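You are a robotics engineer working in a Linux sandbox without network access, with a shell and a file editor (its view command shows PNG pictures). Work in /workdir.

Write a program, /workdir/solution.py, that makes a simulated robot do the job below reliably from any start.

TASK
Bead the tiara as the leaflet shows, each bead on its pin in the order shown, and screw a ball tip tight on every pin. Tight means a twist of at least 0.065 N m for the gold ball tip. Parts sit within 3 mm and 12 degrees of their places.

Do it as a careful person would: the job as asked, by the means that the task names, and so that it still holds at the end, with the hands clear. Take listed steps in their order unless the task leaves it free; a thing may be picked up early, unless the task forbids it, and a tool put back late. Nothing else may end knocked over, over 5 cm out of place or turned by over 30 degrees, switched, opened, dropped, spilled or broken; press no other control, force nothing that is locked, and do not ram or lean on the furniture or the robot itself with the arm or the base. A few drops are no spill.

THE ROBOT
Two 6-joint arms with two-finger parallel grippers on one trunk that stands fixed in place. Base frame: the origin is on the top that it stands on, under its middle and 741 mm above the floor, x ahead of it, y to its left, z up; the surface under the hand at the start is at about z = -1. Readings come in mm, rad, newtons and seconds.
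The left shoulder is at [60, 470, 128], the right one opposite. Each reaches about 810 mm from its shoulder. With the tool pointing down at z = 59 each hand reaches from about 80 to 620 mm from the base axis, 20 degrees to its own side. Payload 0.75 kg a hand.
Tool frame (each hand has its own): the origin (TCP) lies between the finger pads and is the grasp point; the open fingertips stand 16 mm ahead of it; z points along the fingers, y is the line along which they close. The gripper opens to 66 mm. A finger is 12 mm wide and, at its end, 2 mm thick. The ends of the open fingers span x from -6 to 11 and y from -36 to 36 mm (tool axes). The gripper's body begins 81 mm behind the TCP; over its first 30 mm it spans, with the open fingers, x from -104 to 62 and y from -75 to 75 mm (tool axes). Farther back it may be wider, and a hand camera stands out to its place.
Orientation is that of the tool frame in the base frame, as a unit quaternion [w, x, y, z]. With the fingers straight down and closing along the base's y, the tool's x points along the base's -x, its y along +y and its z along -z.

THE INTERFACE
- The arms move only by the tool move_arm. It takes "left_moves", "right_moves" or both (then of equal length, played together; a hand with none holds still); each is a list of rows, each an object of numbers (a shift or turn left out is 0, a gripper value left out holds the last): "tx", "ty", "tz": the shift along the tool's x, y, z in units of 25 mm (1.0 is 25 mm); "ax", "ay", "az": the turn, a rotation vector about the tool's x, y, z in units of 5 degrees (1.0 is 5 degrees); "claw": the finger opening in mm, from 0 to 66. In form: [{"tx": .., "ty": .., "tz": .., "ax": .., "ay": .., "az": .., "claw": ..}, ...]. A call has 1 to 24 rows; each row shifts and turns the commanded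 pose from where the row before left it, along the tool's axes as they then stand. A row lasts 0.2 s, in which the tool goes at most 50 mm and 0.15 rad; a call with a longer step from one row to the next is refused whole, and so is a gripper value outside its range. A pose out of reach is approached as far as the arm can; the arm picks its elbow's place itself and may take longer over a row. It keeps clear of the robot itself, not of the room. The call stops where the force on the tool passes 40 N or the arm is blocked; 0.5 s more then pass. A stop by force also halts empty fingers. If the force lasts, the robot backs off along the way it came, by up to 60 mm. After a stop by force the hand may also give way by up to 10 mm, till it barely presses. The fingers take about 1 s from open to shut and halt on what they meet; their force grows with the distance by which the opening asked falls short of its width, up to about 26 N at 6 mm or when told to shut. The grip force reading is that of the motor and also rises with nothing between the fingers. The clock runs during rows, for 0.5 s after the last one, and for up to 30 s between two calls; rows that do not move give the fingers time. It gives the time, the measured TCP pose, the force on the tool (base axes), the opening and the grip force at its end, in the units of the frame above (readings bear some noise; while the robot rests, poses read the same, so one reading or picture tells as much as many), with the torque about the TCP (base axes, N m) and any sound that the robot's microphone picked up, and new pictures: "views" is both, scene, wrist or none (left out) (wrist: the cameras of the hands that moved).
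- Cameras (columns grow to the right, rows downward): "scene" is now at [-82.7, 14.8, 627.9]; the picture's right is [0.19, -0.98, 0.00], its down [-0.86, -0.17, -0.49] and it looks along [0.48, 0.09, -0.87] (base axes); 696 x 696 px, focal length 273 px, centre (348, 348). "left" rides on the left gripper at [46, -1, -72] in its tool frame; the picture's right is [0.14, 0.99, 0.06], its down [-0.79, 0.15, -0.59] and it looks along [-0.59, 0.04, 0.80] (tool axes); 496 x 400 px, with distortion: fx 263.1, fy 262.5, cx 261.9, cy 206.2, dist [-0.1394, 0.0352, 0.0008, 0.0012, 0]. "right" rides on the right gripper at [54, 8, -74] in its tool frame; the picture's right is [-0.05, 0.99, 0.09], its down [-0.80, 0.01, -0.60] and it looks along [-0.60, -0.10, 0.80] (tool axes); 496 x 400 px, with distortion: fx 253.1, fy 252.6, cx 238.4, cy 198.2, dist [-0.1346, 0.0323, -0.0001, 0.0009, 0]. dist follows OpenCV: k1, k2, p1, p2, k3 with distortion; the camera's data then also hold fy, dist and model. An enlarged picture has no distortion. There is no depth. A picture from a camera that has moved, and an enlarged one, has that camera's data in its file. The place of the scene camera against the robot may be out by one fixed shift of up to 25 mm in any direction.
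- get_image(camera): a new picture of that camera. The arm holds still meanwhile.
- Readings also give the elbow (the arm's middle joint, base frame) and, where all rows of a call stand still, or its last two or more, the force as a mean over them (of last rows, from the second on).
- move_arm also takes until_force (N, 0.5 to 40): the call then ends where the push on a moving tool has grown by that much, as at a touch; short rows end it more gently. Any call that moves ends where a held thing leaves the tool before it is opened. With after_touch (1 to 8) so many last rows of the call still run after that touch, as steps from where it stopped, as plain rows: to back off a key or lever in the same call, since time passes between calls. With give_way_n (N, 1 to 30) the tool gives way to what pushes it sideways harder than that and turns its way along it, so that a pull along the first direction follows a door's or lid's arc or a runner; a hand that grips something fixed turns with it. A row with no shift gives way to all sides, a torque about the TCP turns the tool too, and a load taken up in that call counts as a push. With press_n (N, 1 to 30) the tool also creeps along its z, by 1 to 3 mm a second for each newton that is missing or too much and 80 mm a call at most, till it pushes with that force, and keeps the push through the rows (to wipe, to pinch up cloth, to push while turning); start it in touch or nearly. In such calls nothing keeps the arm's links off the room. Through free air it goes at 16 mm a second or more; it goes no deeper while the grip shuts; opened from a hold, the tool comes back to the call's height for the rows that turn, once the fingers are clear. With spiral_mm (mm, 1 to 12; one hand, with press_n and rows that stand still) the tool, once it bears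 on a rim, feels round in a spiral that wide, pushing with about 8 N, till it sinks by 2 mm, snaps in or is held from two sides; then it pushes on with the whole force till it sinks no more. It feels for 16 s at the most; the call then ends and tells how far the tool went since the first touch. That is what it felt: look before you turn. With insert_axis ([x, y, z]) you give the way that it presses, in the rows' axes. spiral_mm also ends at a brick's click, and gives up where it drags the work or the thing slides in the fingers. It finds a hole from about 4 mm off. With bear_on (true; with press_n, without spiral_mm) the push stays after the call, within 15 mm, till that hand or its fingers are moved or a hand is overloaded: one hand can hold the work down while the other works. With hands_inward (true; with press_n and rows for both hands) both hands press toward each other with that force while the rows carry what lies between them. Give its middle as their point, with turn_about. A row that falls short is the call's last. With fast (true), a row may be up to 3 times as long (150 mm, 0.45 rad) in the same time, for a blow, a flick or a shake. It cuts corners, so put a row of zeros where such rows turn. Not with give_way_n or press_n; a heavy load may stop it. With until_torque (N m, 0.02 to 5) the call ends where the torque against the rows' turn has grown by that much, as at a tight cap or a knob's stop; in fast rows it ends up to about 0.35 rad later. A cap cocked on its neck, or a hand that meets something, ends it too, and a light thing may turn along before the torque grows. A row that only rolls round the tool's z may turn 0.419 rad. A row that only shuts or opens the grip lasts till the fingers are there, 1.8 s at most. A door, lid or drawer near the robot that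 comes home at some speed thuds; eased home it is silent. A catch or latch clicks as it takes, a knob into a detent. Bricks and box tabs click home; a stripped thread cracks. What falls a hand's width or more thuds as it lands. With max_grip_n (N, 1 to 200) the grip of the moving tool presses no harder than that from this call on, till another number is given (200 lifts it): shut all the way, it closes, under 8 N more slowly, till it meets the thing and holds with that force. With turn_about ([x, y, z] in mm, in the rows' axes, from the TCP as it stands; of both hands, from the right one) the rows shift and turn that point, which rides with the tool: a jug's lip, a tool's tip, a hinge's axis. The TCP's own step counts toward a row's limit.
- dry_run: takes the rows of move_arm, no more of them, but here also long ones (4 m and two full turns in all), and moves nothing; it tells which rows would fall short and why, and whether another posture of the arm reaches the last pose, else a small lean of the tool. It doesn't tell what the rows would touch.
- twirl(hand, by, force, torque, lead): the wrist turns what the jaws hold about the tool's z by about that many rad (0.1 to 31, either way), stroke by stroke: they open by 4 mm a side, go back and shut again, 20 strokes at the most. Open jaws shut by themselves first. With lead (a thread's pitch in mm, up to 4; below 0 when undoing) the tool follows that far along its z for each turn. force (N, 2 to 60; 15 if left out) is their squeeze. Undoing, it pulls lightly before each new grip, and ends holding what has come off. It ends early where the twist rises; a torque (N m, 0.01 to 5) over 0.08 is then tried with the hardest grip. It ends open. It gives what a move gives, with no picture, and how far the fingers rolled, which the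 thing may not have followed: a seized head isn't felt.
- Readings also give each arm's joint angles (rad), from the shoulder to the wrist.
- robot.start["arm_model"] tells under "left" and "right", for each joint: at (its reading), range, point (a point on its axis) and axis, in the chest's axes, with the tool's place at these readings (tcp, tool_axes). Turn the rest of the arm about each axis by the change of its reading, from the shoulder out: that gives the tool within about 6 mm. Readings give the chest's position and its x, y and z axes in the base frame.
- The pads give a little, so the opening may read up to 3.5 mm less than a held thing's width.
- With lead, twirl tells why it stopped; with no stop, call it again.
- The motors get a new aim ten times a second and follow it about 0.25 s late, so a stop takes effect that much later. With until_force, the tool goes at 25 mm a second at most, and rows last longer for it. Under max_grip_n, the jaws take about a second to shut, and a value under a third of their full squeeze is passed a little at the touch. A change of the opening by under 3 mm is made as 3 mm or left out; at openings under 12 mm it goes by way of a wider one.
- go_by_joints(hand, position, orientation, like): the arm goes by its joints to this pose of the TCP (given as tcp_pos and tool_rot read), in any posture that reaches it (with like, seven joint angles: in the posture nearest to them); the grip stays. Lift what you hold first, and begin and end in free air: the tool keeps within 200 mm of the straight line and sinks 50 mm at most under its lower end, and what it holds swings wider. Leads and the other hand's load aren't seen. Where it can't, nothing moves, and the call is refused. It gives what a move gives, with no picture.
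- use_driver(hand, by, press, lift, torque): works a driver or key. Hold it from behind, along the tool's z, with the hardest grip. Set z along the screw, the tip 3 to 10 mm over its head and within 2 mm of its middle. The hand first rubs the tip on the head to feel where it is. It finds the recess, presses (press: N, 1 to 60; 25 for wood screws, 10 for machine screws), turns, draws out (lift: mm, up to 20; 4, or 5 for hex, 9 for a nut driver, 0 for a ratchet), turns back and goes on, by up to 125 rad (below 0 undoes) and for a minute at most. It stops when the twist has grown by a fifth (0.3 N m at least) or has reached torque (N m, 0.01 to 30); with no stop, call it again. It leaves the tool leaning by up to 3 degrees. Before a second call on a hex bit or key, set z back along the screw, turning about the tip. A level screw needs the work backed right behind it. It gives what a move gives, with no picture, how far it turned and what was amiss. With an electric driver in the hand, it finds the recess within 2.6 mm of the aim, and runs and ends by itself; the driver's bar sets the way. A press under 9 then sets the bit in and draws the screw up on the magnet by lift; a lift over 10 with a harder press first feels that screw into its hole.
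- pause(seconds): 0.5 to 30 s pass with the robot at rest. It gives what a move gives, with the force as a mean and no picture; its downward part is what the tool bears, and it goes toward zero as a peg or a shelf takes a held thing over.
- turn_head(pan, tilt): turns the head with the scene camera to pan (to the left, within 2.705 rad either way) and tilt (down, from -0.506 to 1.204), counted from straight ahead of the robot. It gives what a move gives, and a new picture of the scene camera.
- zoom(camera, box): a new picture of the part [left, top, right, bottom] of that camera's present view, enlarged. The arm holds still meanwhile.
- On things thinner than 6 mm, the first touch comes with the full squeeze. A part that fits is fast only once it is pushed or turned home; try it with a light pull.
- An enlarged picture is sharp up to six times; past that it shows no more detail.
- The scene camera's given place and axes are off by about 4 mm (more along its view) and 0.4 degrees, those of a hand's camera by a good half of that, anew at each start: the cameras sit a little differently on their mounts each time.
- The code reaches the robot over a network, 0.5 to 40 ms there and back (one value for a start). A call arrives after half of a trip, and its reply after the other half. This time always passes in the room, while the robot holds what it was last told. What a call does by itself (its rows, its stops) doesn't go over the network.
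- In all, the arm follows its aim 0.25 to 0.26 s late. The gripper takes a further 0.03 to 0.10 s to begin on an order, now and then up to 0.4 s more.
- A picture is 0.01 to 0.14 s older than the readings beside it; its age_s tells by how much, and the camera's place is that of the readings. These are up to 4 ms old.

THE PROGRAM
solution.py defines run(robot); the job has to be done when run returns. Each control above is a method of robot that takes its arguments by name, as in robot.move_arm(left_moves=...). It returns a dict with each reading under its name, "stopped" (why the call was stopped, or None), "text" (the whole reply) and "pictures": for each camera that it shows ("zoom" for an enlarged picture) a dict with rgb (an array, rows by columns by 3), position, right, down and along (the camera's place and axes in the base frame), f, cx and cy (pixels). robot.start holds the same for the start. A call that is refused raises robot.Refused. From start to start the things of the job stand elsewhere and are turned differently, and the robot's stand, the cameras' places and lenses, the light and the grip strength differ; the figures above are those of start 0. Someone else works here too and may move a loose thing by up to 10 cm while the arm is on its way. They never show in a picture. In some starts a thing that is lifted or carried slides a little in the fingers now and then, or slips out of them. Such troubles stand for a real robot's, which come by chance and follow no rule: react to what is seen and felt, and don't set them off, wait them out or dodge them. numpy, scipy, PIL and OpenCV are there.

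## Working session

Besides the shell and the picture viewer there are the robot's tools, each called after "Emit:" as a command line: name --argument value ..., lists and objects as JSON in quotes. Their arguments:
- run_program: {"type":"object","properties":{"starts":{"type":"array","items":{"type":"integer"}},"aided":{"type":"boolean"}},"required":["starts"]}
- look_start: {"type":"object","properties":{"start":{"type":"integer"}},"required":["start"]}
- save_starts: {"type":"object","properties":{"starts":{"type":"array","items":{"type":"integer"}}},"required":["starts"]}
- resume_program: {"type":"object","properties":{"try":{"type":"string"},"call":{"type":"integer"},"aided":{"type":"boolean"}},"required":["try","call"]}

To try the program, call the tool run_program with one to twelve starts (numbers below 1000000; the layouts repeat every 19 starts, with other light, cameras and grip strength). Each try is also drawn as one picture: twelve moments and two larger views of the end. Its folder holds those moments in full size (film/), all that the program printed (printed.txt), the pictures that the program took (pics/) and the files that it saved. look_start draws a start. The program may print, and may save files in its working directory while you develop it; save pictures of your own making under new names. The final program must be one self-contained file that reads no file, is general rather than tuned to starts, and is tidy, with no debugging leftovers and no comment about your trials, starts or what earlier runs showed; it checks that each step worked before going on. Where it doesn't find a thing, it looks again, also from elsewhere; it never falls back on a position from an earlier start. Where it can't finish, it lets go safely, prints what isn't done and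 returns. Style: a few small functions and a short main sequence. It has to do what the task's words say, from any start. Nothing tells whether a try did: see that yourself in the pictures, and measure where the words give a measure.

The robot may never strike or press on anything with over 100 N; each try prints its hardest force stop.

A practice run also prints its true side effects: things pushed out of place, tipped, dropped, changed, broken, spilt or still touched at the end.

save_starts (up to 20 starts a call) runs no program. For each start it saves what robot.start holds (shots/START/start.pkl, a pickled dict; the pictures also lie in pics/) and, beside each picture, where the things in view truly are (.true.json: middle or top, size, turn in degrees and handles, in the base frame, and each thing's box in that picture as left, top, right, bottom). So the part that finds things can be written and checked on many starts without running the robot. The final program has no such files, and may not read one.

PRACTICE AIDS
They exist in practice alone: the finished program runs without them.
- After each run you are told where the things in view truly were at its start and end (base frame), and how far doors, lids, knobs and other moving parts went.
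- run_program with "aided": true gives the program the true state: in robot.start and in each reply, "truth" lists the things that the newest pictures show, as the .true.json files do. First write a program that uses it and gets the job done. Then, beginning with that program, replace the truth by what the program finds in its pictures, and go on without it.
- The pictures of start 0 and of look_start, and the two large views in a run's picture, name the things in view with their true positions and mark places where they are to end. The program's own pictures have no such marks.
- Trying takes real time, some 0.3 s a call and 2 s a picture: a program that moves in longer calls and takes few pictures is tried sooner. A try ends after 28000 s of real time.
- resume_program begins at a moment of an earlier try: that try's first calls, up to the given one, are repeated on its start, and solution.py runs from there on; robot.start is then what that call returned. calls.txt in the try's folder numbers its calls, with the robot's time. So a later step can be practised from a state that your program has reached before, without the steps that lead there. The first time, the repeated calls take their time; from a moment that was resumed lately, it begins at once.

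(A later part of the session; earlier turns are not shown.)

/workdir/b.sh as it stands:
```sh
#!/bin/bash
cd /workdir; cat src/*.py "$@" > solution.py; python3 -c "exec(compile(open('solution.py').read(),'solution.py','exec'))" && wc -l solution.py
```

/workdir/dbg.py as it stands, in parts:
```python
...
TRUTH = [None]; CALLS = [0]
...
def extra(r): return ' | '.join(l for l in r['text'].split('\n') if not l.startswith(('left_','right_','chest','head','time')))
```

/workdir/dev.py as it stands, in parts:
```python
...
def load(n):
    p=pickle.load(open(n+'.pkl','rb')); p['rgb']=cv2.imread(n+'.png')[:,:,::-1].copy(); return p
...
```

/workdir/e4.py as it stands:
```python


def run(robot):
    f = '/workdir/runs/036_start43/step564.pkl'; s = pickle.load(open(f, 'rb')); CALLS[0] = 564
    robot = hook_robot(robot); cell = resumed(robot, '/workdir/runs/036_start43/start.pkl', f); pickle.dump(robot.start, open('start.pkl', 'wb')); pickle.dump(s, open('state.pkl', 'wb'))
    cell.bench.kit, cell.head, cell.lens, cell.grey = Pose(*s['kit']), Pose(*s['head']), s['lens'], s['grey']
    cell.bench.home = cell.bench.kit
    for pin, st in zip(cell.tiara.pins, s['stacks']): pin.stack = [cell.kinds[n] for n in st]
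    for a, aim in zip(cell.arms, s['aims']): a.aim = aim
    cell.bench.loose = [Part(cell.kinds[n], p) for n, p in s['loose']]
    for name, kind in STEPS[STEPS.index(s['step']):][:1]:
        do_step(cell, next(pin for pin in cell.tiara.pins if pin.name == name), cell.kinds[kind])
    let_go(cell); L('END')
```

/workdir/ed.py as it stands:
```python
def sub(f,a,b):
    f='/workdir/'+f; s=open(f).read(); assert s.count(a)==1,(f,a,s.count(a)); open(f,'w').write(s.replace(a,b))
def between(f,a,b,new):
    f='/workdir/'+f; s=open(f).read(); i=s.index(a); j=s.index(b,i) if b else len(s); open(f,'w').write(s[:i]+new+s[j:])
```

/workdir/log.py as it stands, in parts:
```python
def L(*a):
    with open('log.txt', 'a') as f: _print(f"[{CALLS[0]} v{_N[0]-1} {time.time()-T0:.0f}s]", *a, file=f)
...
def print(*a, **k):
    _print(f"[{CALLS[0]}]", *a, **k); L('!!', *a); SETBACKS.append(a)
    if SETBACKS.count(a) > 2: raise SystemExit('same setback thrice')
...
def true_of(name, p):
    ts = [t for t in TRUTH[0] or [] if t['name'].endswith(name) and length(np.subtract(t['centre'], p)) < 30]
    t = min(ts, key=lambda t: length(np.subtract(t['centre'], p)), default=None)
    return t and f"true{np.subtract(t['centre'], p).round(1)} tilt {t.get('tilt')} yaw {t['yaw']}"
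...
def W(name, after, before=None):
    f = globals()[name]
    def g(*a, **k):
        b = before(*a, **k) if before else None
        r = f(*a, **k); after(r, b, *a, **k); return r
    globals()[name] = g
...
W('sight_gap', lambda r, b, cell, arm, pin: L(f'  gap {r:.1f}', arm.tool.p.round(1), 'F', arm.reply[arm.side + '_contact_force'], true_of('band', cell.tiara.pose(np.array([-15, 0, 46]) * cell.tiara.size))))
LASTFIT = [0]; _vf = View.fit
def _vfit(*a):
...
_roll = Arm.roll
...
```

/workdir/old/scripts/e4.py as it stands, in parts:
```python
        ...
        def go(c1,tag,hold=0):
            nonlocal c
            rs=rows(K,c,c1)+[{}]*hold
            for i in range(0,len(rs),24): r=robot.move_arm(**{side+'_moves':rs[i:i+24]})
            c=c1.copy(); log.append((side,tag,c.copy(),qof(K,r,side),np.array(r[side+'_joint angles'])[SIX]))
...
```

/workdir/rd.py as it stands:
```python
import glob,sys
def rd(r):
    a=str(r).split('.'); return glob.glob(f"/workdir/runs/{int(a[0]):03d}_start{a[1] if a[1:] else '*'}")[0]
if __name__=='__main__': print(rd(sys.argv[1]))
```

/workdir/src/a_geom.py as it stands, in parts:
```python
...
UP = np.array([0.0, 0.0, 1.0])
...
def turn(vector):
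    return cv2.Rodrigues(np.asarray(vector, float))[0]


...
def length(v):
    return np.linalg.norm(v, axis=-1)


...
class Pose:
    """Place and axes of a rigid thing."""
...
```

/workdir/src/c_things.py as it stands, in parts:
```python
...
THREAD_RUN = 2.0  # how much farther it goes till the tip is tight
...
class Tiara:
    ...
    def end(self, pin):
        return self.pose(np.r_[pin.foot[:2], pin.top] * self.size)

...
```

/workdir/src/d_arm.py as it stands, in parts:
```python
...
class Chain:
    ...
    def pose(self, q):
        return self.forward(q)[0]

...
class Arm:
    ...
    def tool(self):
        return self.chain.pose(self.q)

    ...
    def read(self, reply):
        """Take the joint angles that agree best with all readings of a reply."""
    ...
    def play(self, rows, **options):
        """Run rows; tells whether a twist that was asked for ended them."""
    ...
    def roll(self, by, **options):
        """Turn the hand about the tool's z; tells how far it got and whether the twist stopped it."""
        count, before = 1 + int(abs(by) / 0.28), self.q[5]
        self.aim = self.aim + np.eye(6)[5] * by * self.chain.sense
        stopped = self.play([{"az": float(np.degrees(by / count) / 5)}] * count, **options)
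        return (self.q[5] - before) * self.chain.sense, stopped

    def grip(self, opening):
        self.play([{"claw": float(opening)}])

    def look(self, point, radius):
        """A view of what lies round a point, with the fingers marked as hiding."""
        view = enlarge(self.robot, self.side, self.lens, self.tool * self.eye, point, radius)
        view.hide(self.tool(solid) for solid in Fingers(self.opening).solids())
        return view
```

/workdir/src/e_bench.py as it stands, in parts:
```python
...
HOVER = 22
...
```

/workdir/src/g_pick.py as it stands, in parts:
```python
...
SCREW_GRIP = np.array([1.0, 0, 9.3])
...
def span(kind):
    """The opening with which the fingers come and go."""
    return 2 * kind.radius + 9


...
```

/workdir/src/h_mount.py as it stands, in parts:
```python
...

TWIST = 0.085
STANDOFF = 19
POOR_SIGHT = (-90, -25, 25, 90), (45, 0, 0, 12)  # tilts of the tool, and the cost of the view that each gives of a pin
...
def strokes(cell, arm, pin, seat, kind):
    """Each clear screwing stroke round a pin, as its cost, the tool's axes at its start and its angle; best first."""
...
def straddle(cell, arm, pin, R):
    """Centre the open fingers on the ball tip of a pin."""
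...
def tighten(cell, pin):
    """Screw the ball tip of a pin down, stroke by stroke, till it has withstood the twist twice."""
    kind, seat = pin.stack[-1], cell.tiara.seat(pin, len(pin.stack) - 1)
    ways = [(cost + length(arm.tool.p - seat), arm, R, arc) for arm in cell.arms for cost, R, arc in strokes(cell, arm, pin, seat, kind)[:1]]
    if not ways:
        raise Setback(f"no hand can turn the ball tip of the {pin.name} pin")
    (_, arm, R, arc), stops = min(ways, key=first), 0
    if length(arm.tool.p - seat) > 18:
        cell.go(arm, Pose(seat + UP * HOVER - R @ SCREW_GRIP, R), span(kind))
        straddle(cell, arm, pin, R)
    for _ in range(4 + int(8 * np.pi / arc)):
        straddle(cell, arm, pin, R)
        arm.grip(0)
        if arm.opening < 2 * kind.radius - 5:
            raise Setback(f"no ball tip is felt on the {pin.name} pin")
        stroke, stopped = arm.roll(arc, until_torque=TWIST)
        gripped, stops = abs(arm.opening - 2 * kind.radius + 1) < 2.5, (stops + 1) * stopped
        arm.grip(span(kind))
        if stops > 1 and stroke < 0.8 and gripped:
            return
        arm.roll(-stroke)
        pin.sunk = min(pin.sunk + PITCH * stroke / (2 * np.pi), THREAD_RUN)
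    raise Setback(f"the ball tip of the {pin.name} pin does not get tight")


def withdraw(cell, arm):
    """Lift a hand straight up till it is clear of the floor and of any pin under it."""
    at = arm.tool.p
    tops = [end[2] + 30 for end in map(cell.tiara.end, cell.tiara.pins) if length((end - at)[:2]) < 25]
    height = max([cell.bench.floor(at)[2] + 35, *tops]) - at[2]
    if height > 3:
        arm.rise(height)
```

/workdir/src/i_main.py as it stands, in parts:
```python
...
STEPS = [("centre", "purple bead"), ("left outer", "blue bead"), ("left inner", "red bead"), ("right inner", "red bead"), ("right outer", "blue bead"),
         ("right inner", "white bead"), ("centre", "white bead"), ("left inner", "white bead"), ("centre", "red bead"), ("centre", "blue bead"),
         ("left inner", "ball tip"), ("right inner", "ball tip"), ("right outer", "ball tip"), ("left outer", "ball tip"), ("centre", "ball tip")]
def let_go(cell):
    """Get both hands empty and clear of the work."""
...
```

View /workdir/runs/041_start68/film.png

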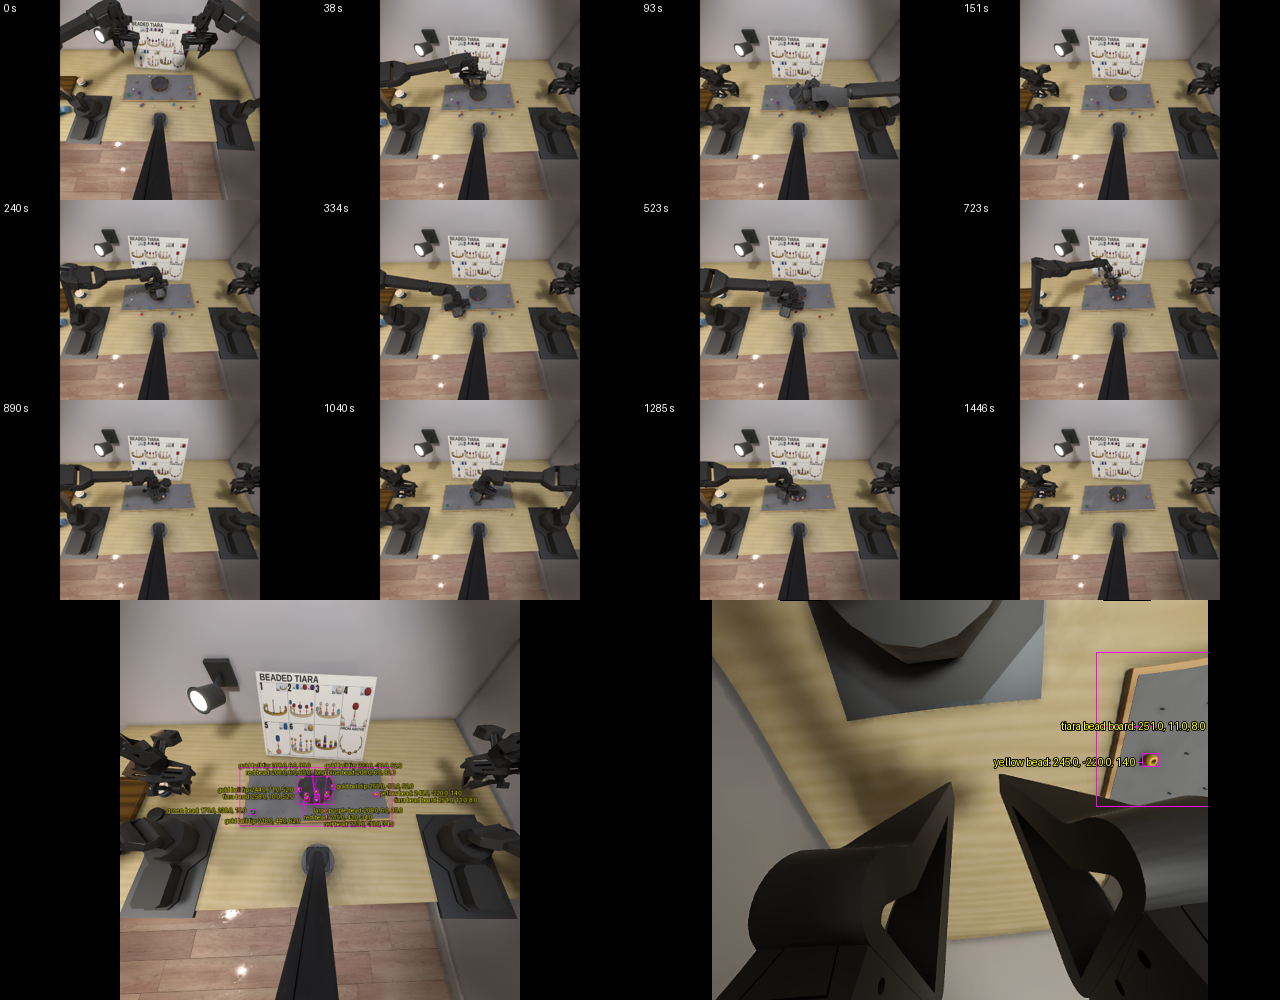

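```bash
cd /workdir && cat res.sh; ls runs/041_start67/step*; tail -30 runs/041_start67/log.txt | cut -c1-170; tail -12 runs/041_start67/calls.txt | cut -c1-200; ls *.md *.txt 2>/dev/null
```

```text
#!/bin/bash
# res.sh run call [nsteps]: build a solution that goes on from a step's beginning
d=$(python3 /workdir/rd.py $1)
cat > /workdir/e4.py <<X


def run(robot):
    f = '$d/step$2.pkl'; s = pickle.load(open(f, 'rb')); CALLS[0] = $2
    robot = hook_robot(robot); cell = resumed(robot, '$d/start.pkl', f); pickle.dump(robot.start, open('start.pkl', 'wb')); pickle.dump(s, open('state.pkl', 'wb'))
    cell.bench.kit, cell.head, cell.lens, cell.grey = Pose(*s['kit']), Pose(*s['head']), s['lens'], s['grey']
    cell.bench.home = cell.bench.kit
    for pin, st in zip(cell.tiara.pins, s['stacks']): pin.stack = [cell.kinds[n] for n in st]
    for a, aim in zip(cell.arms, s['aims']): a.aim = aim
    cell.bench.loose = [Part(cell.kinds[n], p) for n, p in s['loose']]
    for name, kind in STEPS[STEPS.index(s['step']):][:${3:-99}]:
        do_step(cell, next(pin for pin in cell.tiara.pins if pin.name == name), cell.kinds[kind])
    let_go(cell); L('END')
X
/workdir/b.sh dbg.py log.py e4.py
runs/041_start67/step139.pkl
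runs/041_start67/step163.pkl
runs/041_start67/step187.pkl
runs/041_start67/step210.pkl
runs/041_start67/step233.pkl
runs/041_start67/step261.pkl
runs/041_start67/step284.pkl
runs/041_start67/step308.pkl
runs/041_start67/step334.pkl
runs/041_start67/step518.pkl
runs/041_start67/step639.pkl
runs/041_start67/step67.pkl
runs/041_start67/step696.pkl
runs/041_start67/step755.pkl
runs/041_start67/step90.pkl
[748 v169 2008s]   top (array([-1.8, -0. , -0. ]), 'in tool', array([-0.7,  0.4, 10.2])) 0.72 true[-1.5 -2.3 -2.5] tilt 0 yaw -133.0
[753 v169 2020s]   stroke 33/270 STOP drift [ 1.3  0.6 -0.2] w 12.0 F [-0.4, 1.3, -0.6] T -0.06
[755 v169 2024s] STEP ball tip centre
[758 v170 2031s]   learn ball 0.84 [307.6  -2.5  21.5] lean 0 az 0 lead 0.56 true[-0.6 -1.5 -0.5] tilt 0 yaw -88.0
[760 v171 2036s]   learn ball 0.83 [308.1  -1.3  23.2] lean 0 az 0 lead 0.98 true[-1.1 -2.7 -2.2] tilt 0 yaw -88.0
[760 v171 2039s]  plan left tilt 0 phi 0 open 22 direct 
[763 v172 2048s]   learn ball 0.83 [308.   -1.7  23.1] lean 0 az 0 lead 1.71 true[-1.  -2.3 -2.1] tilt 0 yaw -88.0
[767 v172 2057s]  take True (array([ 0.3, -0. ,  9.1]), 12.4, 21.2)
[770 v173 2066s]   held 1.13 [-0.1  0.1  8.9] moved [-0.3  0.1 -0.2] lean 0 az 168 true[-1.2 -1.3 -3.1] tilt 1 yaw 152.0
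[770 v173 2066s]   bead 0.78 moved [-1.1  0.1  0. ]
[770 v173 2066s]   thread True th 0.87 moved [0.2 0.2 0. ] true[-1.3 -2.7 -3.4] tilt 0 yaw -86.0
[775 v173 2076s]   enter 0 misses [ 0.8 -0.2  1.3] [-0.3  0.1 -1.8] [-0.7  0.1  2.5] F [-0.3, 1.6, 8.8]
[776 v173 2082s]   stroke 74/74  drift [ 0.  -0.5 -0.3] w 12.4 F [0.1, 1.1, 5.4] T -0.01
[777 v174 2083s]   held 1.10 [0.3 0.2 8.9] moved [ 0.3  0.1 -0. ] lean 1 az 100 true[-1.4 -1.9 -2.6] tilt 0 yaw 81.0
[777 v174 2083s]   gap 8.6 [253.6   1.7 103.5] F [0.1, 1.1, 5.4] true[-2.3 -3.7 -2.4] tilt 0 yaw -87.0
[779 v175 2089s]   held 1.13 [0.4 0.2 8.7] moved [ 0.1  0.  -0.2] lean 0 az -14 true[-1.5 -2.  -2.6] tilt 0 yaw 81.0
[779 v175 2089s]   gap 8.6 [254.    1.7 105.3] F [-1.9, 5.5, -2.0] true[-2.3 -3.7 -1.4] tilt 0 yaw -87.0
[782 v175 2098s]   start True off [-1.  -0.2 -0.2]
[784 v176 2099s]   top (array([-1.3, -0.4, -0. ]), 'in tool', array([0.8, 0.5, 7.6])) 0.64 true[-1.2 -2.1 -3.3] tilt 0 yaw 82.0
[787 v176 2120s]   stroke 269/270  drift [-1.  -0.1 -0.3] w 12.2 F [-0.7, 1.9, -0.8] T 0.02
[790 v177 2125s]   top (array([1.5, 0.3, 0. ]), 'in tool', array([ 0.1, -1.1,  9.4])) 0.69 true[ 1.1 -1.7 -3.7] tilt 0 yaw 172.0
[795 v177 2149s]   stroke 269/270  drift [-1.   0.7 -0.5] w 12.2 F [0.1, -0.8, 2.0] T 0.01
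[798 v178 2155s]   top (array([0.1, 0.7, 0. ]), 'in tool', array([ 2. , -0.6,  7.2])) 0.68 true[-0.5 -1.  -3.1] tilt 0 yaw -97.0
[801 v178 2176s]   stroke 269/270  drift [ 0.2 -0.   0.5] w 12.2 F [0.8, -2.6, -0.5] T 0.03
[804 v179 2181s]   top (array([-0.2, -0. , -0. ]), 'in tool', array([-0.2,  1.3, 13.1])) 0.72 true[-0.6 -1.7 -3.5] tilt 0 yaw -6.0
[808 v179 2200s]   stroke 186/270 STOP drift [-2.1 -1.9 -0.4] w 12.2 F [1.0, -3.0, 0.0] T -0.05
[811 v180 2205s]   top (array([-0.9, -0.3, -0. ]), 'in tool', array([-0.7, -1.2,  9.5])) 0.65 true[-1.4 -1.7 -3.3] tilt 0 yaw 167.0
[816 v180 2215s]   stroke 13/270 STOP drift [-2.5 -1.5  0.1] w 11.2 F [-0.7, -0.5, 0.6] T -0.05
[819 v180 2221s] !! The tiara is finished.
[819 v180 2221s] END
808 1271.5 s move_arm
809 1272.4 s move_arm
810 1275.4 s move_arm
811 1275.4 s zoom
812 1276.6 s move_arm
813 1277.7 s move_arm
814 1278.9 s move_arm
815 1279.8 s move_arm
816 1280.8 s move_arm
817 1281.7 s move_arm
818 1283.1 s move_arm
819 1286.8 s move_arm
s1.txt
s2.txt
truths.txt
```

```bash
cd /workdir && ./res.sh 41.67 755 >/dev/null && python3 - <<'EOF'
s=open('e4.py').read()
i=s.index("    for name, kind in STEPS")
s=s[:i]+'''    for a in cell.arms: a.aim = a.q
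    cell.tiara.pins[2].stack.append(cell.kinds['ball tip']); cell.bench.loose = []
    for pin in cell.tiara.pins: pin.sunk = THREAD_RUN
    for pin in [cell.tiara.pins[i] for i in (2, 4, 1)]:
        kind, seat = pin.stack[-1], cell.tiara.seat(pin, len(pin.stack) - 1)
        ways = [(cost + length(arm.tool.p - seat), arm, R, arc) for arm in cell.arms for cost, R, arc in strokes(cell, arm, pin, seat, kind)[:1]]
        _, arm, R, arc = min(ways, key=first)
        cell.go(arm, Pose(seat + UP * HOVER - R @ SCREW_GRIP, R), span(kind))
        straddle(cell, arm, pin, R); straddle(cell, arm, pin, R)
        for shut in (False, True):
            if shut: arm.grip(0)
            q0, out = arm.q[5], []
            for i in range(9 if shut else 4):
                _roll(arm, 0.026); r = robot.pause(seconds=1); arm.read(r)
                ts = [r[arm.side + '_torque'][2]] + [robot.pause(seconds=0.5)[arm.side + '_torque'][2] for _ in range(7)]
                y = ''
                if shut:
                    arm.look(seat, 80)
                    t = min((t for t in TRUTH[0] if t['name'].endswith('tip')), key=lambda t: length(t['centre'] - seat)); b = [t for t in TRUTH[0] if t['name'].endswith('band')]
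                    y = f" y{t['yaw']:.0f}/{b[0]['yaw'] if b else 0:.0f}"
                out.append(f"{np.degrees(abs(arm.q[5] - q0)):.1f}:{-np.mean(ts):.3f}{y}")
                if -np.mean(ts) > 0.14: break
            print(pin.name, 'shut' if shut else 'open', ' | '.join(out))
        arm.grip(span(kind)); withdraw(cell, arm)
    let_go(cell)
'''
open('e4.py','w').write(s)
EOF
./b.sh dbg.py log.py e4.py
```

```text
1650 solution.py
```

Emit:
resume_program --try "041_start67" --call 819 --aided true

```text
start 67: the program ran to its end; ended at 1700 s after 407 calls; force stops 0; side effects: none; picture: runs/042_start67/film.png
truly, at the start (base frame, mm): large purple bead middle [412.0, -115.0, 10.0], turned 171.0 degrees; white bead middle [83.0, 73.0, -3.0], turned -150.0 degrees; red bead middle [323.0, -276.0, -2.0], turned -173.0 degrees; long blue bead middle [251.0, 100.0, 7.0], turned -5.0 degrees; red bead middle [280.0, -247.0, 8.0], turned 80.0 degrees; white bead middle [391.0, 121.0, 7.0], turned 101.0 degrees; red bead middle [418.0, -212.0, 8.0], turned -111.0 degrees; white bead middle [187.0, -25.0, 7.0], turned 130.0 degrees; long blue bead middle [353.0, -133.0, 7.0], turned 160.0 degrees; long blue bead middle [381.0, 213.0, 7.0], turned -41.0 degrees; gold ball tip middle [246.0, 293.0, -2.0], turned -33.0 degrees; gold ball tip middle [411.0, -67.0, 8.0], turned 84.0 degrees; gold ball tip middle [207.0, -43.0, 8.0], turned -37.0 degrees; gold ball tip middle [207.0, 82.0, 8.0], turned 107.0 degrees; gold ball tip middle [311.0, 305.0, -2.0], turned 78.0 degrees; yellow bead middle [304.0, -221.0, 7.0], turned -84.0 degrees
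truly, at the end (base frame, mm): large purple bead middle [253.0, 2.0, 28.0], turned 170.0 degrees; white bead middle [253.0, 2.0, 43.0], turned -148.0 degrees; red bead middle [265.0, -34.0, 27.0], turned 37.0 degrees; long blue bead middle [253.0, 2.0, 74.0], turned 152.0 degrees; red bead middle [253.0, 2.0, 57.0], turned 122.0 degrees; white bead middle [262.0, 39.0, 40.0], turned 41.0 degrees; red bead middle [263.0, 39.0, 27.0], turned 109.0 degrees; long blue bead middle [296.0, -56.0, 28.0], turned 19.0 degrees; long blue bead middle [292.0, 64.0, 28.0], turned 80.0 degrees; gold ball tip middle [253.0, 2.0, 90.0], turned 157.0 degrees; gold ball tip middle [296.0, -56.0, 44.0], turned -37.0 degrees; gold ball tip middle [266.0, -34.0, 54.0], turned 99.0 degrees; gold ball tip middle [291.0, 64.0, 44.0], turned -143.0 degrees; gold ball tip middle [263.0, 39.0, 54.0], turned 95.0 degrees; green bead middle [202.0, 219.0, 8.0], turned -85.0 degrees; yellow bead middle [302.0, -222.0, 7.0], turned -85.0 degrees
[795] centre open 0.9:-0.001 | 2.6:-0.019 | 4.1:-0.011 | 5.4:0.001
[886] centre shut 1.2:-0.030 y164/-88 | 3.0:-0.029 y163/-88 | 4.3:-0.009 y161/-88 | 5.6:-0.031 y160/-88 | 7.1:-0.048 y159/-88 | 8.6:-0.061 y159/-88 | 10.0:-0.056 y158/-88 | 11.4:-0.069 y158/-88 | 12.8:-0.081 y157/-88
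[931] right outer open 1.3:-0.026 | 3.2:0.010 | 4.5:-0.031 | 6.1:0.014
[1022] right outer shut 1.2:-0.019 y-37/-88 | 2.2:-0.073 y-37/-88 | 3.8:-0.086 y-37/-88 | 5.4:-0.069 y-37/-88 | 7.1:-0.062 y-37/-88 | 8.4:-0.056 y-37/-88 | 10.1:-0.007 y-37/-88 | 11.3:-0.041 y-37/-88 | 13.4:-0.001 y-37/-88
[1068] left inner open 1.2:-0.015 | 2.4:-0.009 | 3.6:-0.019 | 5.2:-0.000
[1159] left inner shut 0.6:-0.049 y96/-88 | 2.4:-0.021 y96/-88 | 3.6:-0.043 y96/-88 | 5.6:-0.039 y96/-88 | 6.9:-0.030 y96/-88 | 8.3:-0.050 y96/-88 | 9.4:-0.051 y96/-88 | 11.1:-0.073 y95/-88 | 12.8:-0.046 y95/-88
```

```bash
cd /workdir && python3 - <<'EOF'
s=open('e4.py').read()
i=s.index("    for pin in [cell.tiara.pins[i]")
s=s[:i]+'''    def rl(arm, by, step, **k):
        n, q = max(1, round(abs(by) / step)), arm.q[5]
        arm.aim = arm.aim + np.eye(6)[5] * by * arm.chain.sense
        st = arm.play([{"az": float(np.degrees(by / n) / 5)}] * n, **k)
        return (arm.q[5] - q) * arm.chain.sense, st
    for pin in [cell.tiara.pins[i] for i in (2, 1)]:
        kind, seat = pin.stack[-1], cell.tiara.seat(pin, len(pin.stack) - 1)
        ways = [(cost + length(arm.tool.p - seat), arm, R, arc) for arm in cell.arms for cost, R, arc in strokes(cell, arm, pin, seat, kind)[:1]]
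        _, arm, R, arc = min(ways, key=first); R = R @ turn(UP * 0.4)
        cell.go(arm, Pose(seat + UP * HOVER - R @ SCREW_GRIP, R), span(kind))
        straddle(cell, arm, pin, R)
        def yaw():
            arm.look(seat, 80)
            t = min((t for t in TRUTH[0] if t['name'].endswith('tip')), key=lambda t: length(t['centre'] - seat)); b = [t for t in TRUTH[0] if t['name'].endswith('band')]
            return f"{t['yaw'] - b[0]['yaw'] - 88:.0f}"
        for step, k in [(0.28, {}), (0.28, dict(until_torque=0.085)), (0.1, {}), (0.03, {}), (0.07, dict(until_torque=0.085)), (0.025, dict(until_torque=0.085)), (0.28, {})]:
            straddle(cell, arm, pin, R); arm.grip(0); rl(arm, -0.25, 0.25); y0 = yaw(); w = arm.opening; p = arm.tool.p
            a, st = rl(arm, 0.56, step, **k); ts = [arm.reply[arm.side + '_torque'][2]] + [robot.pause(seconds=0.5)[arm.side + '_torque'][2] for _ in range(4)]
            w1, F, d = arm.opening, arm.reply[arm.side + '_contact_force'], (arm.tool.p - p).round(1)
            if st and step > 0.2: print(extra(arm.reply)[:300])
            arm.grip(span(kind))
            print(pin.name, step, bool(k), f"{np.degrees(a):.0f}", st, 'yaw', y0, yaw(), 'T', ts, 'w', w, w1, F, d)
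        withdraw(cell, arm)
    let_go(cell)
'''
open('e4.py','w').write(s)
EOF
./b.sh dbg.py log.py e4.py
```

```text
1652 solution.py
```

Emit:
resume_program --try "041_start67" --call 819 --aided true

```text
start 67: the program ran to its end; ended at 1461 s after 190 calls; force stops 0; side effects: none; picture: runs/043_start67/film.png
truly, at the start (base frame, mm): large purple bead middle [412.0, -115.0, 10.0], turned 171.0 degrees; white bead middle [83.0, 73.0, -3.0], turned -150.0 degrees; red bead middle [323.0, -276.0, -2.0], turned -173.0 degrees; long blue bead middle [251.0, 100.0, 7.0], turned -5.0 degrees; red bead middle [280.0, -247.0, 8.0], turned 80.0 degrees; white bead middle [391.0, 121.0, 7.0], turned 101.0 degrees; red bead middle [418.0, -212.0, 8.0], turned -111.0 degrees; white bead middle [187.0, -25.0, 7.0], turned 130.0 degrees; long blue bead middle [353.0, -133.0, 7.0], turned 160.0 degrees; long blue bead middle [381.0, 213.0, 7.0], turned -41.0 degrees; gold ball tip middle [246.0, 293.0, -2.0], turned -33.0 degrees; gold ball tip middle [411.0, -67.0, 8.0], turned 84.0 degrees; gold ball tip middle [207.0, -43.0, 8.0], turned -37.0 degrees; gold ball tip middle [207.0, 82.0, 8.0], turned 107.0 degrees; gold ball tip middle [311.0, 305.0, -2.0], turned 78.0 degrees; yellow bead middle [304.0, -221.0, 7.0], turned -84.0 degrees
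truly, at the end (base frame, mm): large purple bead middle [253.0, -1.0, 28.0], turned 172.0 degrees; white bead middle [253.0, -1.0, 43.0], turned -144.0 degrees; red bead middle [267.0, -37.0, 27.0], turned 38.0 degrees; long blue bead middle [253.0, 0.0, 74.0], turned 155.0 degrees; red bead middle [253.0, -1.0, 57.0], turned 125.0 degrees; white bead middle [262.0, 36.0, 40.0], turned 43.0 degrees; red bead middle [263.0, 37.0, 27.0], turned 110.0 degrees; white bead middle [267.0, -36.0, 40.0], turned 86.0 degrees; long blue bead middle [298.0, -57.0, 28.0], turned 21.0 degrees; long blue bead middle [290.0, 62.0, 28.0], turned 81.0 degrees; gold ball tip middle [254.0, -1.0, 90.0], turned 166.0 degrees; gold ball tip middle [298.0, -58.0, 44.0], turned -35.0 degrees; gold ball tip middle [267.0, -36.0, 54.0], turned 101.0 degrees; gold ball tip middle [290.0, 62.0, 44.0], turned -142.0 degrees; gold ball tip middle [262.0, 36.0, 54.0], turned 98.0 degrees; green bead middle [202.0, 219.0, 8.0], turned -85.0 degrees
[769] centre 0.28 False 31 False yaw 166 165 T [0.03, 0.05, 0.04, 0.02, 0.02] w 12.2 12.4 [-0.5, 0.8, 0.7] [ 0.   0.7 -0.4]
[781] left joints allow a turn about the tool's z of: [4.887, -1.047] | stopped in row 2 (left hand): the torque grew by the amount asked; the commanded pose is now the measured one
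[783] centre 0.28 True 7 True yaw 165 165 T [-0.06, -0.06, 0.01, -0.04, -0.03] w 12.2 12.4 [2.2, -3.6, 2.7] [0.3 0.1 0. ]
[797] centre 0.1 False 31 False yaw 166 165 T [0.04, 0.07, 0.06, 0.05, 0.03] w 12.2 12.3 [0.7, 0.4, 0.7] [ 0.1  0.1 -0.3]
[810] centre 0.03 False 31 False yaw 165 164 T [0.05, 0.04, 0.02, 0.07, 0.04] w 12.2 12.4 [0.3, 0.7, 2.1] [ 0.8 -0.6 -0.1]
[823] centre 0.07 True 2 True yaw 163 164 T [-0.04, -0.05, 0.02, -0.02, 0.01] w 12.2 12.2 [-0.7, 0.6, -0.6] [-0.4 -0.2  0. ]
[837] centre 0.025 True 1 True yaw 164 164 T [-0.05, -0.03, -0.03, -0.03, -0.02] w 12.2 12.2 [-0.5, 1.1, 0.5] [ 0.2 -0.   0.1]
[849] centre 0.28 False 31 False yaw 164 164 T [0.06, 0.09, 0.07, 0.03, 0.06] w 12.2 11.8 [-1.9, 2.6, 0.0] [-1.7 -1.   0.4]
[868] left inner 0.28 False 30 False yaw 99 94 T [0.09, 0.07, 0.07, 0.07, 0.03] w 12.0 12.6 [-3.2, 3.9, 1.2] [-0.4  0.   0. ]
[879] left joints allow a turn about the tool's z of: [2.269, -3.84] | stopped in row 2 (left hand): the torque grew by the amount asked; the commanded pose is now the measured one
[881] left inner 0.28 True 12 True yaw 99 94 T [-0.06, 0.0, 0.01, -0.04, -0.06] w 12.0 12.3 [-1.1, 2.1, -1.1] [-0.1  0.7 -0.2]
[892] left inner 0.1 False 30 False yaw 103 96 T [0.08, 0.1, 0.08, 0.05, 0.05] w 12.0 12.6 [-0.2, -1.6, 3.6] [-1.9 -0.9  0.1]
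[904] left inner 0.03 False 30 False yaw 100 96 T [0.08, 0.12, 0.07, 0.08, 0.09] w 12.0 12.4 [-1.2, -0.1, 0.1] [-1.2 -0.7 -0.2]
[917] left inner 0.07 True 4 True yaw 100 99 T [-0.02, 0.01, -0.03, -0.01, -0.01] w 12.0 12.2 [0.0, 0.3, -0.2] [ 0.2  0.5 -0. ]
[929] left inner 0.025 True 7 True yaw 99 98 T [-0.03, 0.0, -0.03, 0.03, -0.02] w 12.2 12.2 [-0.2, 1.2, 0.5] [ 1.5  1.3 -0.3]
[943] left inner 0.28 False 30 False yaw 98 96 T [0.08, 0.07, 0.07, 0.06, 0.08] w 12.2 12.6 [-3.0, 5.8, 4.1] [ 0.   0.3 -0. ]
```

```bash
cd /workdir && python3 - <<'EOF'
s=open('e4.py').read()
i=s.index("    for pin in [cell.tiara.pins[i]")
s=s[:i]
open('e4head.py','w').write(s+'''    def tq(arm, r=None):
        r = r or arm.reply; return float(np.dot(r[arm.side + '_torque'], -arm.nominal.pose(arm.q).axis))
    def yw(arm, seat):
        T = arm.reply['truth']; t = min((t for t in T if t['name'].endswith('tip')), key=lambda t: length(t['centre'] - seat)); b = [t for t in T if t['name'].endswith('band')]
        return t['yaw'] - b[0]['yaw'] - 88
''')
open('e4.py','w').write(open('e4head.py').read()+'''    pin, arm = cell.tiara.pins[2], cell.arms[0]; kind, seat = pin.stack[-1], cell.tiara.seat(pin, len(pin.stack) - 1)
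    R = strokes(cell, arm, pin, seat, kind)[0][1]
    straddle(cell, arm, pin, R); straddle(cell, arm, pin, R); arm.look(seat, 80); arm.grip(0); q0 = arm.q[5]; out = []
    for i in range(130):
        rl(arm, np.radians(6 if i < 20 else 1.3), 0.2)
        out.append([np.degrees(abs(arm.q[5] - q0)), yw(arm, seat), tq(arm), arm.opening, arm.reply['left_grip_force'], *arm.reply['left_contact_force'], *arm.tool.p])
    pickle.dump(out, open('curve.pkl', 'wb')); arm.look(seat, 30)
    arm.grip(span(kind)); withdraw(cell, arm)
''')
EOF
./b.sh dbg.py log.py e4.py
```

```text
1646 solution.py
```

Emit:
resume_program --try "041_start67" --call 804 --aided true

```text
start 67: the program ran to its end; ended at 1369 s after 141 calls; force stops 0; side effects: none; picture: runs/044_start67/film.png
truly, at the start (base frame, mm): large purple bead middle [412.0, -115.0, 10.0], turned 171.0 degrees; white bead middle [83.0, 73.0, -3.0], turned -150.0 degrees; red bead middle [323.0, -276.0, -2.0], turned -173.0 degrees; long blue bead middle [251.0, 100.0, 7.0], turned -5.0 degrees; red bead middle [280.0, -247.0, 8.0], turned 80.0 degrees; white bead middle [391.0, 121.0, 7.0], turned 101.0 degrees; red bead middle [418.0, -212.0, 8.0], turned -111.0 degrees; white bead middle [187.0, -25.0, 7.0], turned 130.0 degrees; long blue bead middle [353.0, -133.0, 7.0], turned 160.0 degrees; long blue bead middle [381.0, 213.0, 7.0], turned -41.0 degrees; gold ball tip middle [246.0, 293.0, -2.0], turned -33.0 degrees; gold ball tip middle [411.0, -67.0, 8.0], turned 84.0 degrees; gold ball tip middle [207.0, -43.0, 8.0], turned -37.0 degrees; gold ball tip middle [207.0, 82.0, 8.0], turned 107.0 degrees; gold ball tip middle [311.0, 305.0, -2.0], turned 78.0 degrees;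 yellow bead middle [304.0, -221.0, 7.0], turned -84.0 degrees
truly, at the end (base frame, mm): large purple bead middle [252.0, 2.0, 28.0], turned 165.0 degrees; white bead middle [252.0, 2.0, 43.0], turned -155.0 degrees; red bead middle [264.0, -34.0, 27.0], turned 37.0 degrees; long blue bead middle [252.0, 3.0, 74.0], turned 136.0 degrees; red bead middle [252.0, 2.0, 57.0], turned 109.0 degrees; white bead middle [262.0, 39.0, 40.0], turned 42.0 degrees; red bead middle [262.0, 39.0, 27.0], turned 109.0 degrees; white bead middle [265.0, -34.0, 40.0], turned 84.0 degrees; long blue bead middle [295.0, -56.0, 28.0], turned 19.0 degrees; long blue bead middle [291.0, 64.0, 28.0], turned 80.0 degrees; gold ball tip middle [252.0, 2.0, 90.0], turned 158.0 degrees; gold ball tip middle [295.0, -56.0, 44.0], turned -36.0 degrees; gold ball tip middle [265.0, -34.0, 54.0], turned 99.0 degrees; gold ball tip middle [262.0, 39.0, 54.0], turned 96.0 degrees; tiara band middle [302.0, 4.0, 44.0], turned -88.0 degrees; tiara bead board middle [294.0, 2.0, 2.0], turned -85.0 degrees
```

```bash
cd /workdir && python3 - <<'EOF'
import pickle,numpy as np
np.set_printoptions(precision=3,suppress=True,linewidth=170)
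a=np.array(pickle.load(open('runs/044_start67/curve.pkl','rb'))); a[:,1]=-np.degrees(np.unwrap(np.radians(a[:,1])))
for r in a.reshape(-1,5,a.shape[1]).mean(1): print(f"hand {r[0]:.1f} tip {r[1]:.1f} T {r[2]:.3f} w {r[3]:.1f} g {r[4]:.1f}",r[5:].round(1))
EOF
```

```text
hand 17.8 tip 24.4 T 0.013 w 12.2 g 20.8 [ -0.    0.9   0.1 256.    6.5 101.6]
hand 47.8 tip 54.6 T 0.030 w 12.2 g 21.1 [  1.1  -1.9  -0.1 256.8   6.  102.2]
hand 77.9 tip 85.0 T 0.018 w 12.2 g 21.0 [  1.8  -2.2  -1.3 256.4   5.1 102.5]
hand 107.8 tip 115.0 T 0.015 w 12.2 g 20.8 [  0.5  -1.8  -1.5 255.4   4.6 103.1]
hand 123.9 tip 131.0 T 0.014 w 12.2 g 21.0 [  0.7  -3.2   0.1 254.9   4.5 103.6]
hand 130.3 tip 138.2 T 0.023 w 12.2 g 21.0 [  0.9  -3.7  -0.5 254.5   4.2 103.2]
hand 136.8 tip 145.0 T 0.017 w 12.2 g 21.1 [  1.1  -3.4  -0.8 254.1   4.1 103.1]
hand 143.2 tip 151.0 T 0.025 w 12.2 g 21.0 [  0.5  -2.9  -0.  253.7   4.3 103.3]
hand 149.6 tip 157.8 T 0.020 w 12.2 g 21.0 [  1.1  -3.4   0.4 253.8   4.  103.2]
hand 156.2 tip 164.4 T 0.060 w 12.2 g 21.0 [  1.2  -3.7   0.5 253.6   3.8 103.2]
hand 162.6 tip 170.6 T 0.063 w 12.2 g 21.1 [  0.7  -2.8  -0.1 253.3   3.7 103.1]
hand 168.8 tip 175.6 T 0.062 w 12.2 g 20.9 [  0.6  -2.9  -0.3 252.9   3.6 103. ]
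hand 175.2 tip 181.4 T 0.113 w 12.2 g 20.9 [  0.4  -3.9   0.2 252.6   3.6 102.9]
hand 181.6 tip 185.6 T 0.120 w 12.2 g 21.1 [  0.2  -2.5   0.  252.8   3.7 103.2]
hand 188.1 tip 188.6 T 0.107 w 12.2 g 21.0 [  0.   -3.2   0.1 252.7   3.7 102.7]
hand 194.6 tip 190.8 T 0.106 w 12.3 g 21.2 [  0.1  -3.1   0.  252.7   3.7 102.2]
hand 201.2 tip 192.6 T 0.131 w 12.4 g 21.2 [  0.3  -3.2  -0.3 252.5   3.8 101.9]
hand 207.7 tip 194.0 T 0.075 w 12.4 g 20.9 [ -0.2  -1.5  -0.7 253.    4.3 102. ]
hand 214.4 tip 195.0 T 0.061 w 12.4 g 20.9 [ -0.3  -0.4  -1.5 253.4   4.8 101.9]
hand 221.1 tip 195.0 T 0.051 w 12.3 g 21.2 [ -0.5   1.3  -2.  254.2   5.2 102.3]
hand 227.4 tip 195.0 T 0.063 w 12.2 g 21.1 [ -0.4   0.5  -1.8 254.6   5.4 102.8]
hand 233.7 tip 195.6 T 0.101 w 12.1 g 21.1 [ -0.2   0.7  -1.8 254.8   5.6 103. ]
hand 240.0 tip 197.4 T 0.102 w 12.1 g 21.0 [ -0.1  -0.1  -1.5 255.2   5.8 103. ]
hand 246.5 tip 199.0 T 0.131 w 12.2 g 21.0 [ -0.2  -1.   -1.7 255.5   6.  102.9]
hand 253.1 tip 200.6 T 0.109 w 12.4 g 20.9 [  0.8  -1.9  -1.6 255.8   6.2 102.9]
hand 259.8 tip 202.0 T 0.070 w 12.3 g 20.9 [  0.8  -2.5  -1.  256.1   6.  102.9]
```

```bash
cd /workdir && cat > ty.py <<'EOF'
# true turn of each tip from engagement: after first stop / at the end
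import glob,re,sys,pickle,numpy as np
for d in sorted(glob.glob('/workdir/runs/'+sys.argv[1]+'*')):
    V={int(f.split('/')[-1][1:4]):f for f in glob.glob(d+'/v???_[lr]*.pkl')}; P={n:pickle.load(open(f,'rb')) for n,f in V.items() if n>60}
    def yaw(n,pt):
        T=P[n]['truth'] or []; t=[t for t in T if t['name'].endswith('tip') and np.linalg.norm(np.subtract(t['centre'],pt))<14]; b=[t for t in T if t['name'].endswith('band')]
        return t[0]['yaw']-b[0]['yaw'] if t and b else None
    tips=[]
    for l in open(d+'/log.txt'):
        if 'STEP ball' in l: tips.append([])
        m=re.search(r'v(\d+) .*stroke (-?\d+)/(\d+) (STOP)?',l)
        if m: tips[-1].append((int(m[1]),int(m[2]),bool(m[4])))
        if 'start False' in l: tips[-1]=[]
    out=[]
    for t in tips:
        if len(t)<3: continue
        pt=P[t[-1][0]]['point']; y0=yaw(t[0][0]+1,pt); k=[i for i,s in enumerate(t) if s[2]][0]; hand=sum(s[1] for s in t[1:k+1])
        ys=[yaw(t[k+1][0],pt)]+[y for y in (yaw(n,pt) for n in sorted(P) if n>t[-1][0]) if y is not None][:1]
        out.append('/'.join('?' if y is None or y0 is None else f"{t[0][1]+hand+((y0-y-hand+180)%360-180):.0f}" for y in ys))
    print(d[-7:],' | '.join(out))
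EOF
python3 ty.py 041; python3 ty.py 039
```

```text
start57 1203/1207 | 1205/1212 | 1209/1211 | 1237/1240 | 1214
start58 1166/1171 | 1147/1155 | 1151/1166 | 1168/1170 | 1154
start65 1238/1243 | 1242/1247 | 1219/1238 | 1239/1241 | 1234
start66 1285/1273 | 1290/1293 | 1293/1293 | 1298/1300 | 1279
start67 1060/1062 | 1059/1063 | 1061/1062 | 1049/1058 | 1068
start68 1261/1276 | 1273/1262 | 1271/1280 | 1284/1292 | 1269
start69 1184/1189 | 1187/1188 | ?/? | 1188/1190 | 1190
start70 906/910 | 906/912 | 908/908 | 903/913 | 914
start71 1028/1033 | 1016/1021 | 1021/1027 | 1004/1018 | 1019
start72 968/978 | 968/972 | 957/965 | 973/979 | 976
start76 1208/1215 | 1206/1197 | 1204/1191 | 1201/1207 | 1214
start77 1169/1171 | 1166/1169 | 1162/1166 | 1155/1169 | 1146
tart113 1290/1290 | 1284/1291 | 1278/1284 | 1294/1304 | 1281
start51 908/916 | 907/912 | 911 | 894/915 | 912
start57 
start58 1155/1167 | 1148/1152 | 1162/1166 | 1156/1168
start59 910/918 | 915/906 | 897/916 | 910/919 | 921
start60 1286/1291 | 1292/1293 | 1276/1283 | 1291/1294 | 1301
start61 958/964 | 960/963 | 954/954 | 950/952 | 959
start62 1026/1026 | 1035/1038 | 1035/1040 | 1020/1035 | 1041
start63 1253/1266 | 1255/1257 | 1244/1252 | 1248/1258 | 1269
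start64 914/918 | 904/917 | 892/909 | 915/917 | 917
start73 905/909 | 897/902 | 885/902 | 897/901 | 908
start93 1035/1036 | 1036/1038 | 1033/1033 | 1034/1040 | 1037
```

```bash
cd /workdir && python3 - <<'EOF'
from ed import *
sub('src/h_mount.py','''        gripped, stops = abs(arm.opening - 2 * kind.radius + 1) < 2.5, (stops + 1) * stopped
        arm.grip(span(kind))
        if stops > 1 and stroke < 0.8 and gripped:
            return
''','''        gripped, stops = abs(arm.opening - 2 * kind.radius + 1) < 2.5, (stops + 1) * stopped
        if stops > 1 and stroke < 0.8 and gripped:
            arm.roll(RECOIL)
            return arm.grip(span(kind))
        arm.grip(span(kind))
''')
sub('src/h_mount.py','''TWIST = 0.085
''','''TWIST = 0.085  # N m
RECOIL = 0.4  # rad that a hand may swing back after a stop on twist; a last plain turn makes up for it
''')
sub('log.py',"LASTFIT = [0];","W('tighten', lambda r, b, cell, pin: (lambda arm: (arm.look(cell.tiara.end(pin), 60), L('  tight', true_of('tip', cell.tiara.end(pin)))))(min(cell.arms, key=lambda arm: length(arm.tool.p - cell.tiara.end(pin)))))\nLASTFIT = [0];")
EOF
./b.sh dbg.py log.py; sed -n '/\[33[4-9] /,/\[36[0-9] .*!!/p' runs/041_start67/log.txt | cut -c1-190
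```

```text
1618 solution.py
[334 v81 831s] STEP ball tip left inner
[336 v82 841s]   learn ball 0.69 [246.1 294.3  -2.2] lean 0 az 0 lead 0.08 true[-0.1 -1.3  0.2] tilt 0 yaw -33.0
[338 v83 847s]   learn ball 0.79 [245.  294.6   0. ] lean 0 az 0 lead 0.71 true[ 1.  -1.6 -2. ] tilt 0 yaw -33.0
[338 v83 849s]  plan left tilt 0 phi 0 open 22 direct 
[340 v84 861s]   learn ball 0.74 [245.1 294.6   0.1] lean 0 az 0 lead 0.62 true[ 0.9 -1.6 -2.1] tilt 0 yaw -33.0
[344 v84 867s]  take True (array([1.4, 0. , 8.9]), 12.3, 20.8)
[346 v85 872s]   held 1.14 [1.4 0.2 8.3] moved [-0.   0.2 -0.6] lean 0 az -167 true[-0.7 -1.4 -3.6] tilt 2 yaw -18.0
[346 v85 872s]   bead 0.54 moved [0.8 0.6 0. ]
[346 v85 872s]   thread True th 0.81 moved [0.3 0.3 0. ] true[-2.  -0.7 -3.4] tilt 0 yaw -86.0
[351 v85 885s]   enter 0 misses [1.  0.9 0.9] [ 2.   1.7 -1.1] [ 2.9 -0.9  4.9] F [1.5, 0.1, 9.8]
[352 v85 891s]   stroke 59/60  drift [-4.2 -3.  -0.7] w 12.2 F [-0.1, -3.2, 6.7] T 0.03
[353 v86 892s]   held 0.79 [1.4 0.2 7.1] moved [ 0.   0.  -1.1] lean 1 az 105 true[-0.2 -1.3 -2.9] tilt 22 yaw -70.0
[353 v86 892s]   gap 10.8 [263.   34.6  68.1] F [-0.1, -3.2, 6.7] true[-2.  -0.7 -3.4] tilt 0 yaw -86.0
[355 v87 897s]   held 0.69 [1.5 0.2 7. ] moved [ 0.1 -0.  -0.1] lean 1 az 106 true[-0.5 -1.  -2.5] tilt 22 yaw -70.0
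[355 v87 897s]   gap 13.7 [263.2  33.2  74.5] F [1.0, 0.0, -2.1] true[-2.  -0.7 -3.4] tilt 0 yaw -86.0
[357 v87 906s]   start False off [ 2.9 -0.8  3.4]
[360 v88 912s]   held 0.77 [1.5 0.1 7.1] moved [-0.1 -0.1  0.1] lean 26 az -75 true[-0.3 -1.9 -2.3] tilt 23 yaw -10.0
[360 v88 912s]   bead 0.60 moved [-0.7 -0.5  0. ]
[360 v88 912s]   thread True th 0.68 moved [0.1 0.4 0. ] true[-1.7 -0.8 -3.4] tilt 0 yaw -86.0
[360 v88 912s] !! ball tip for the left inner pin: the ball tip is held badly for the left inner pin
```

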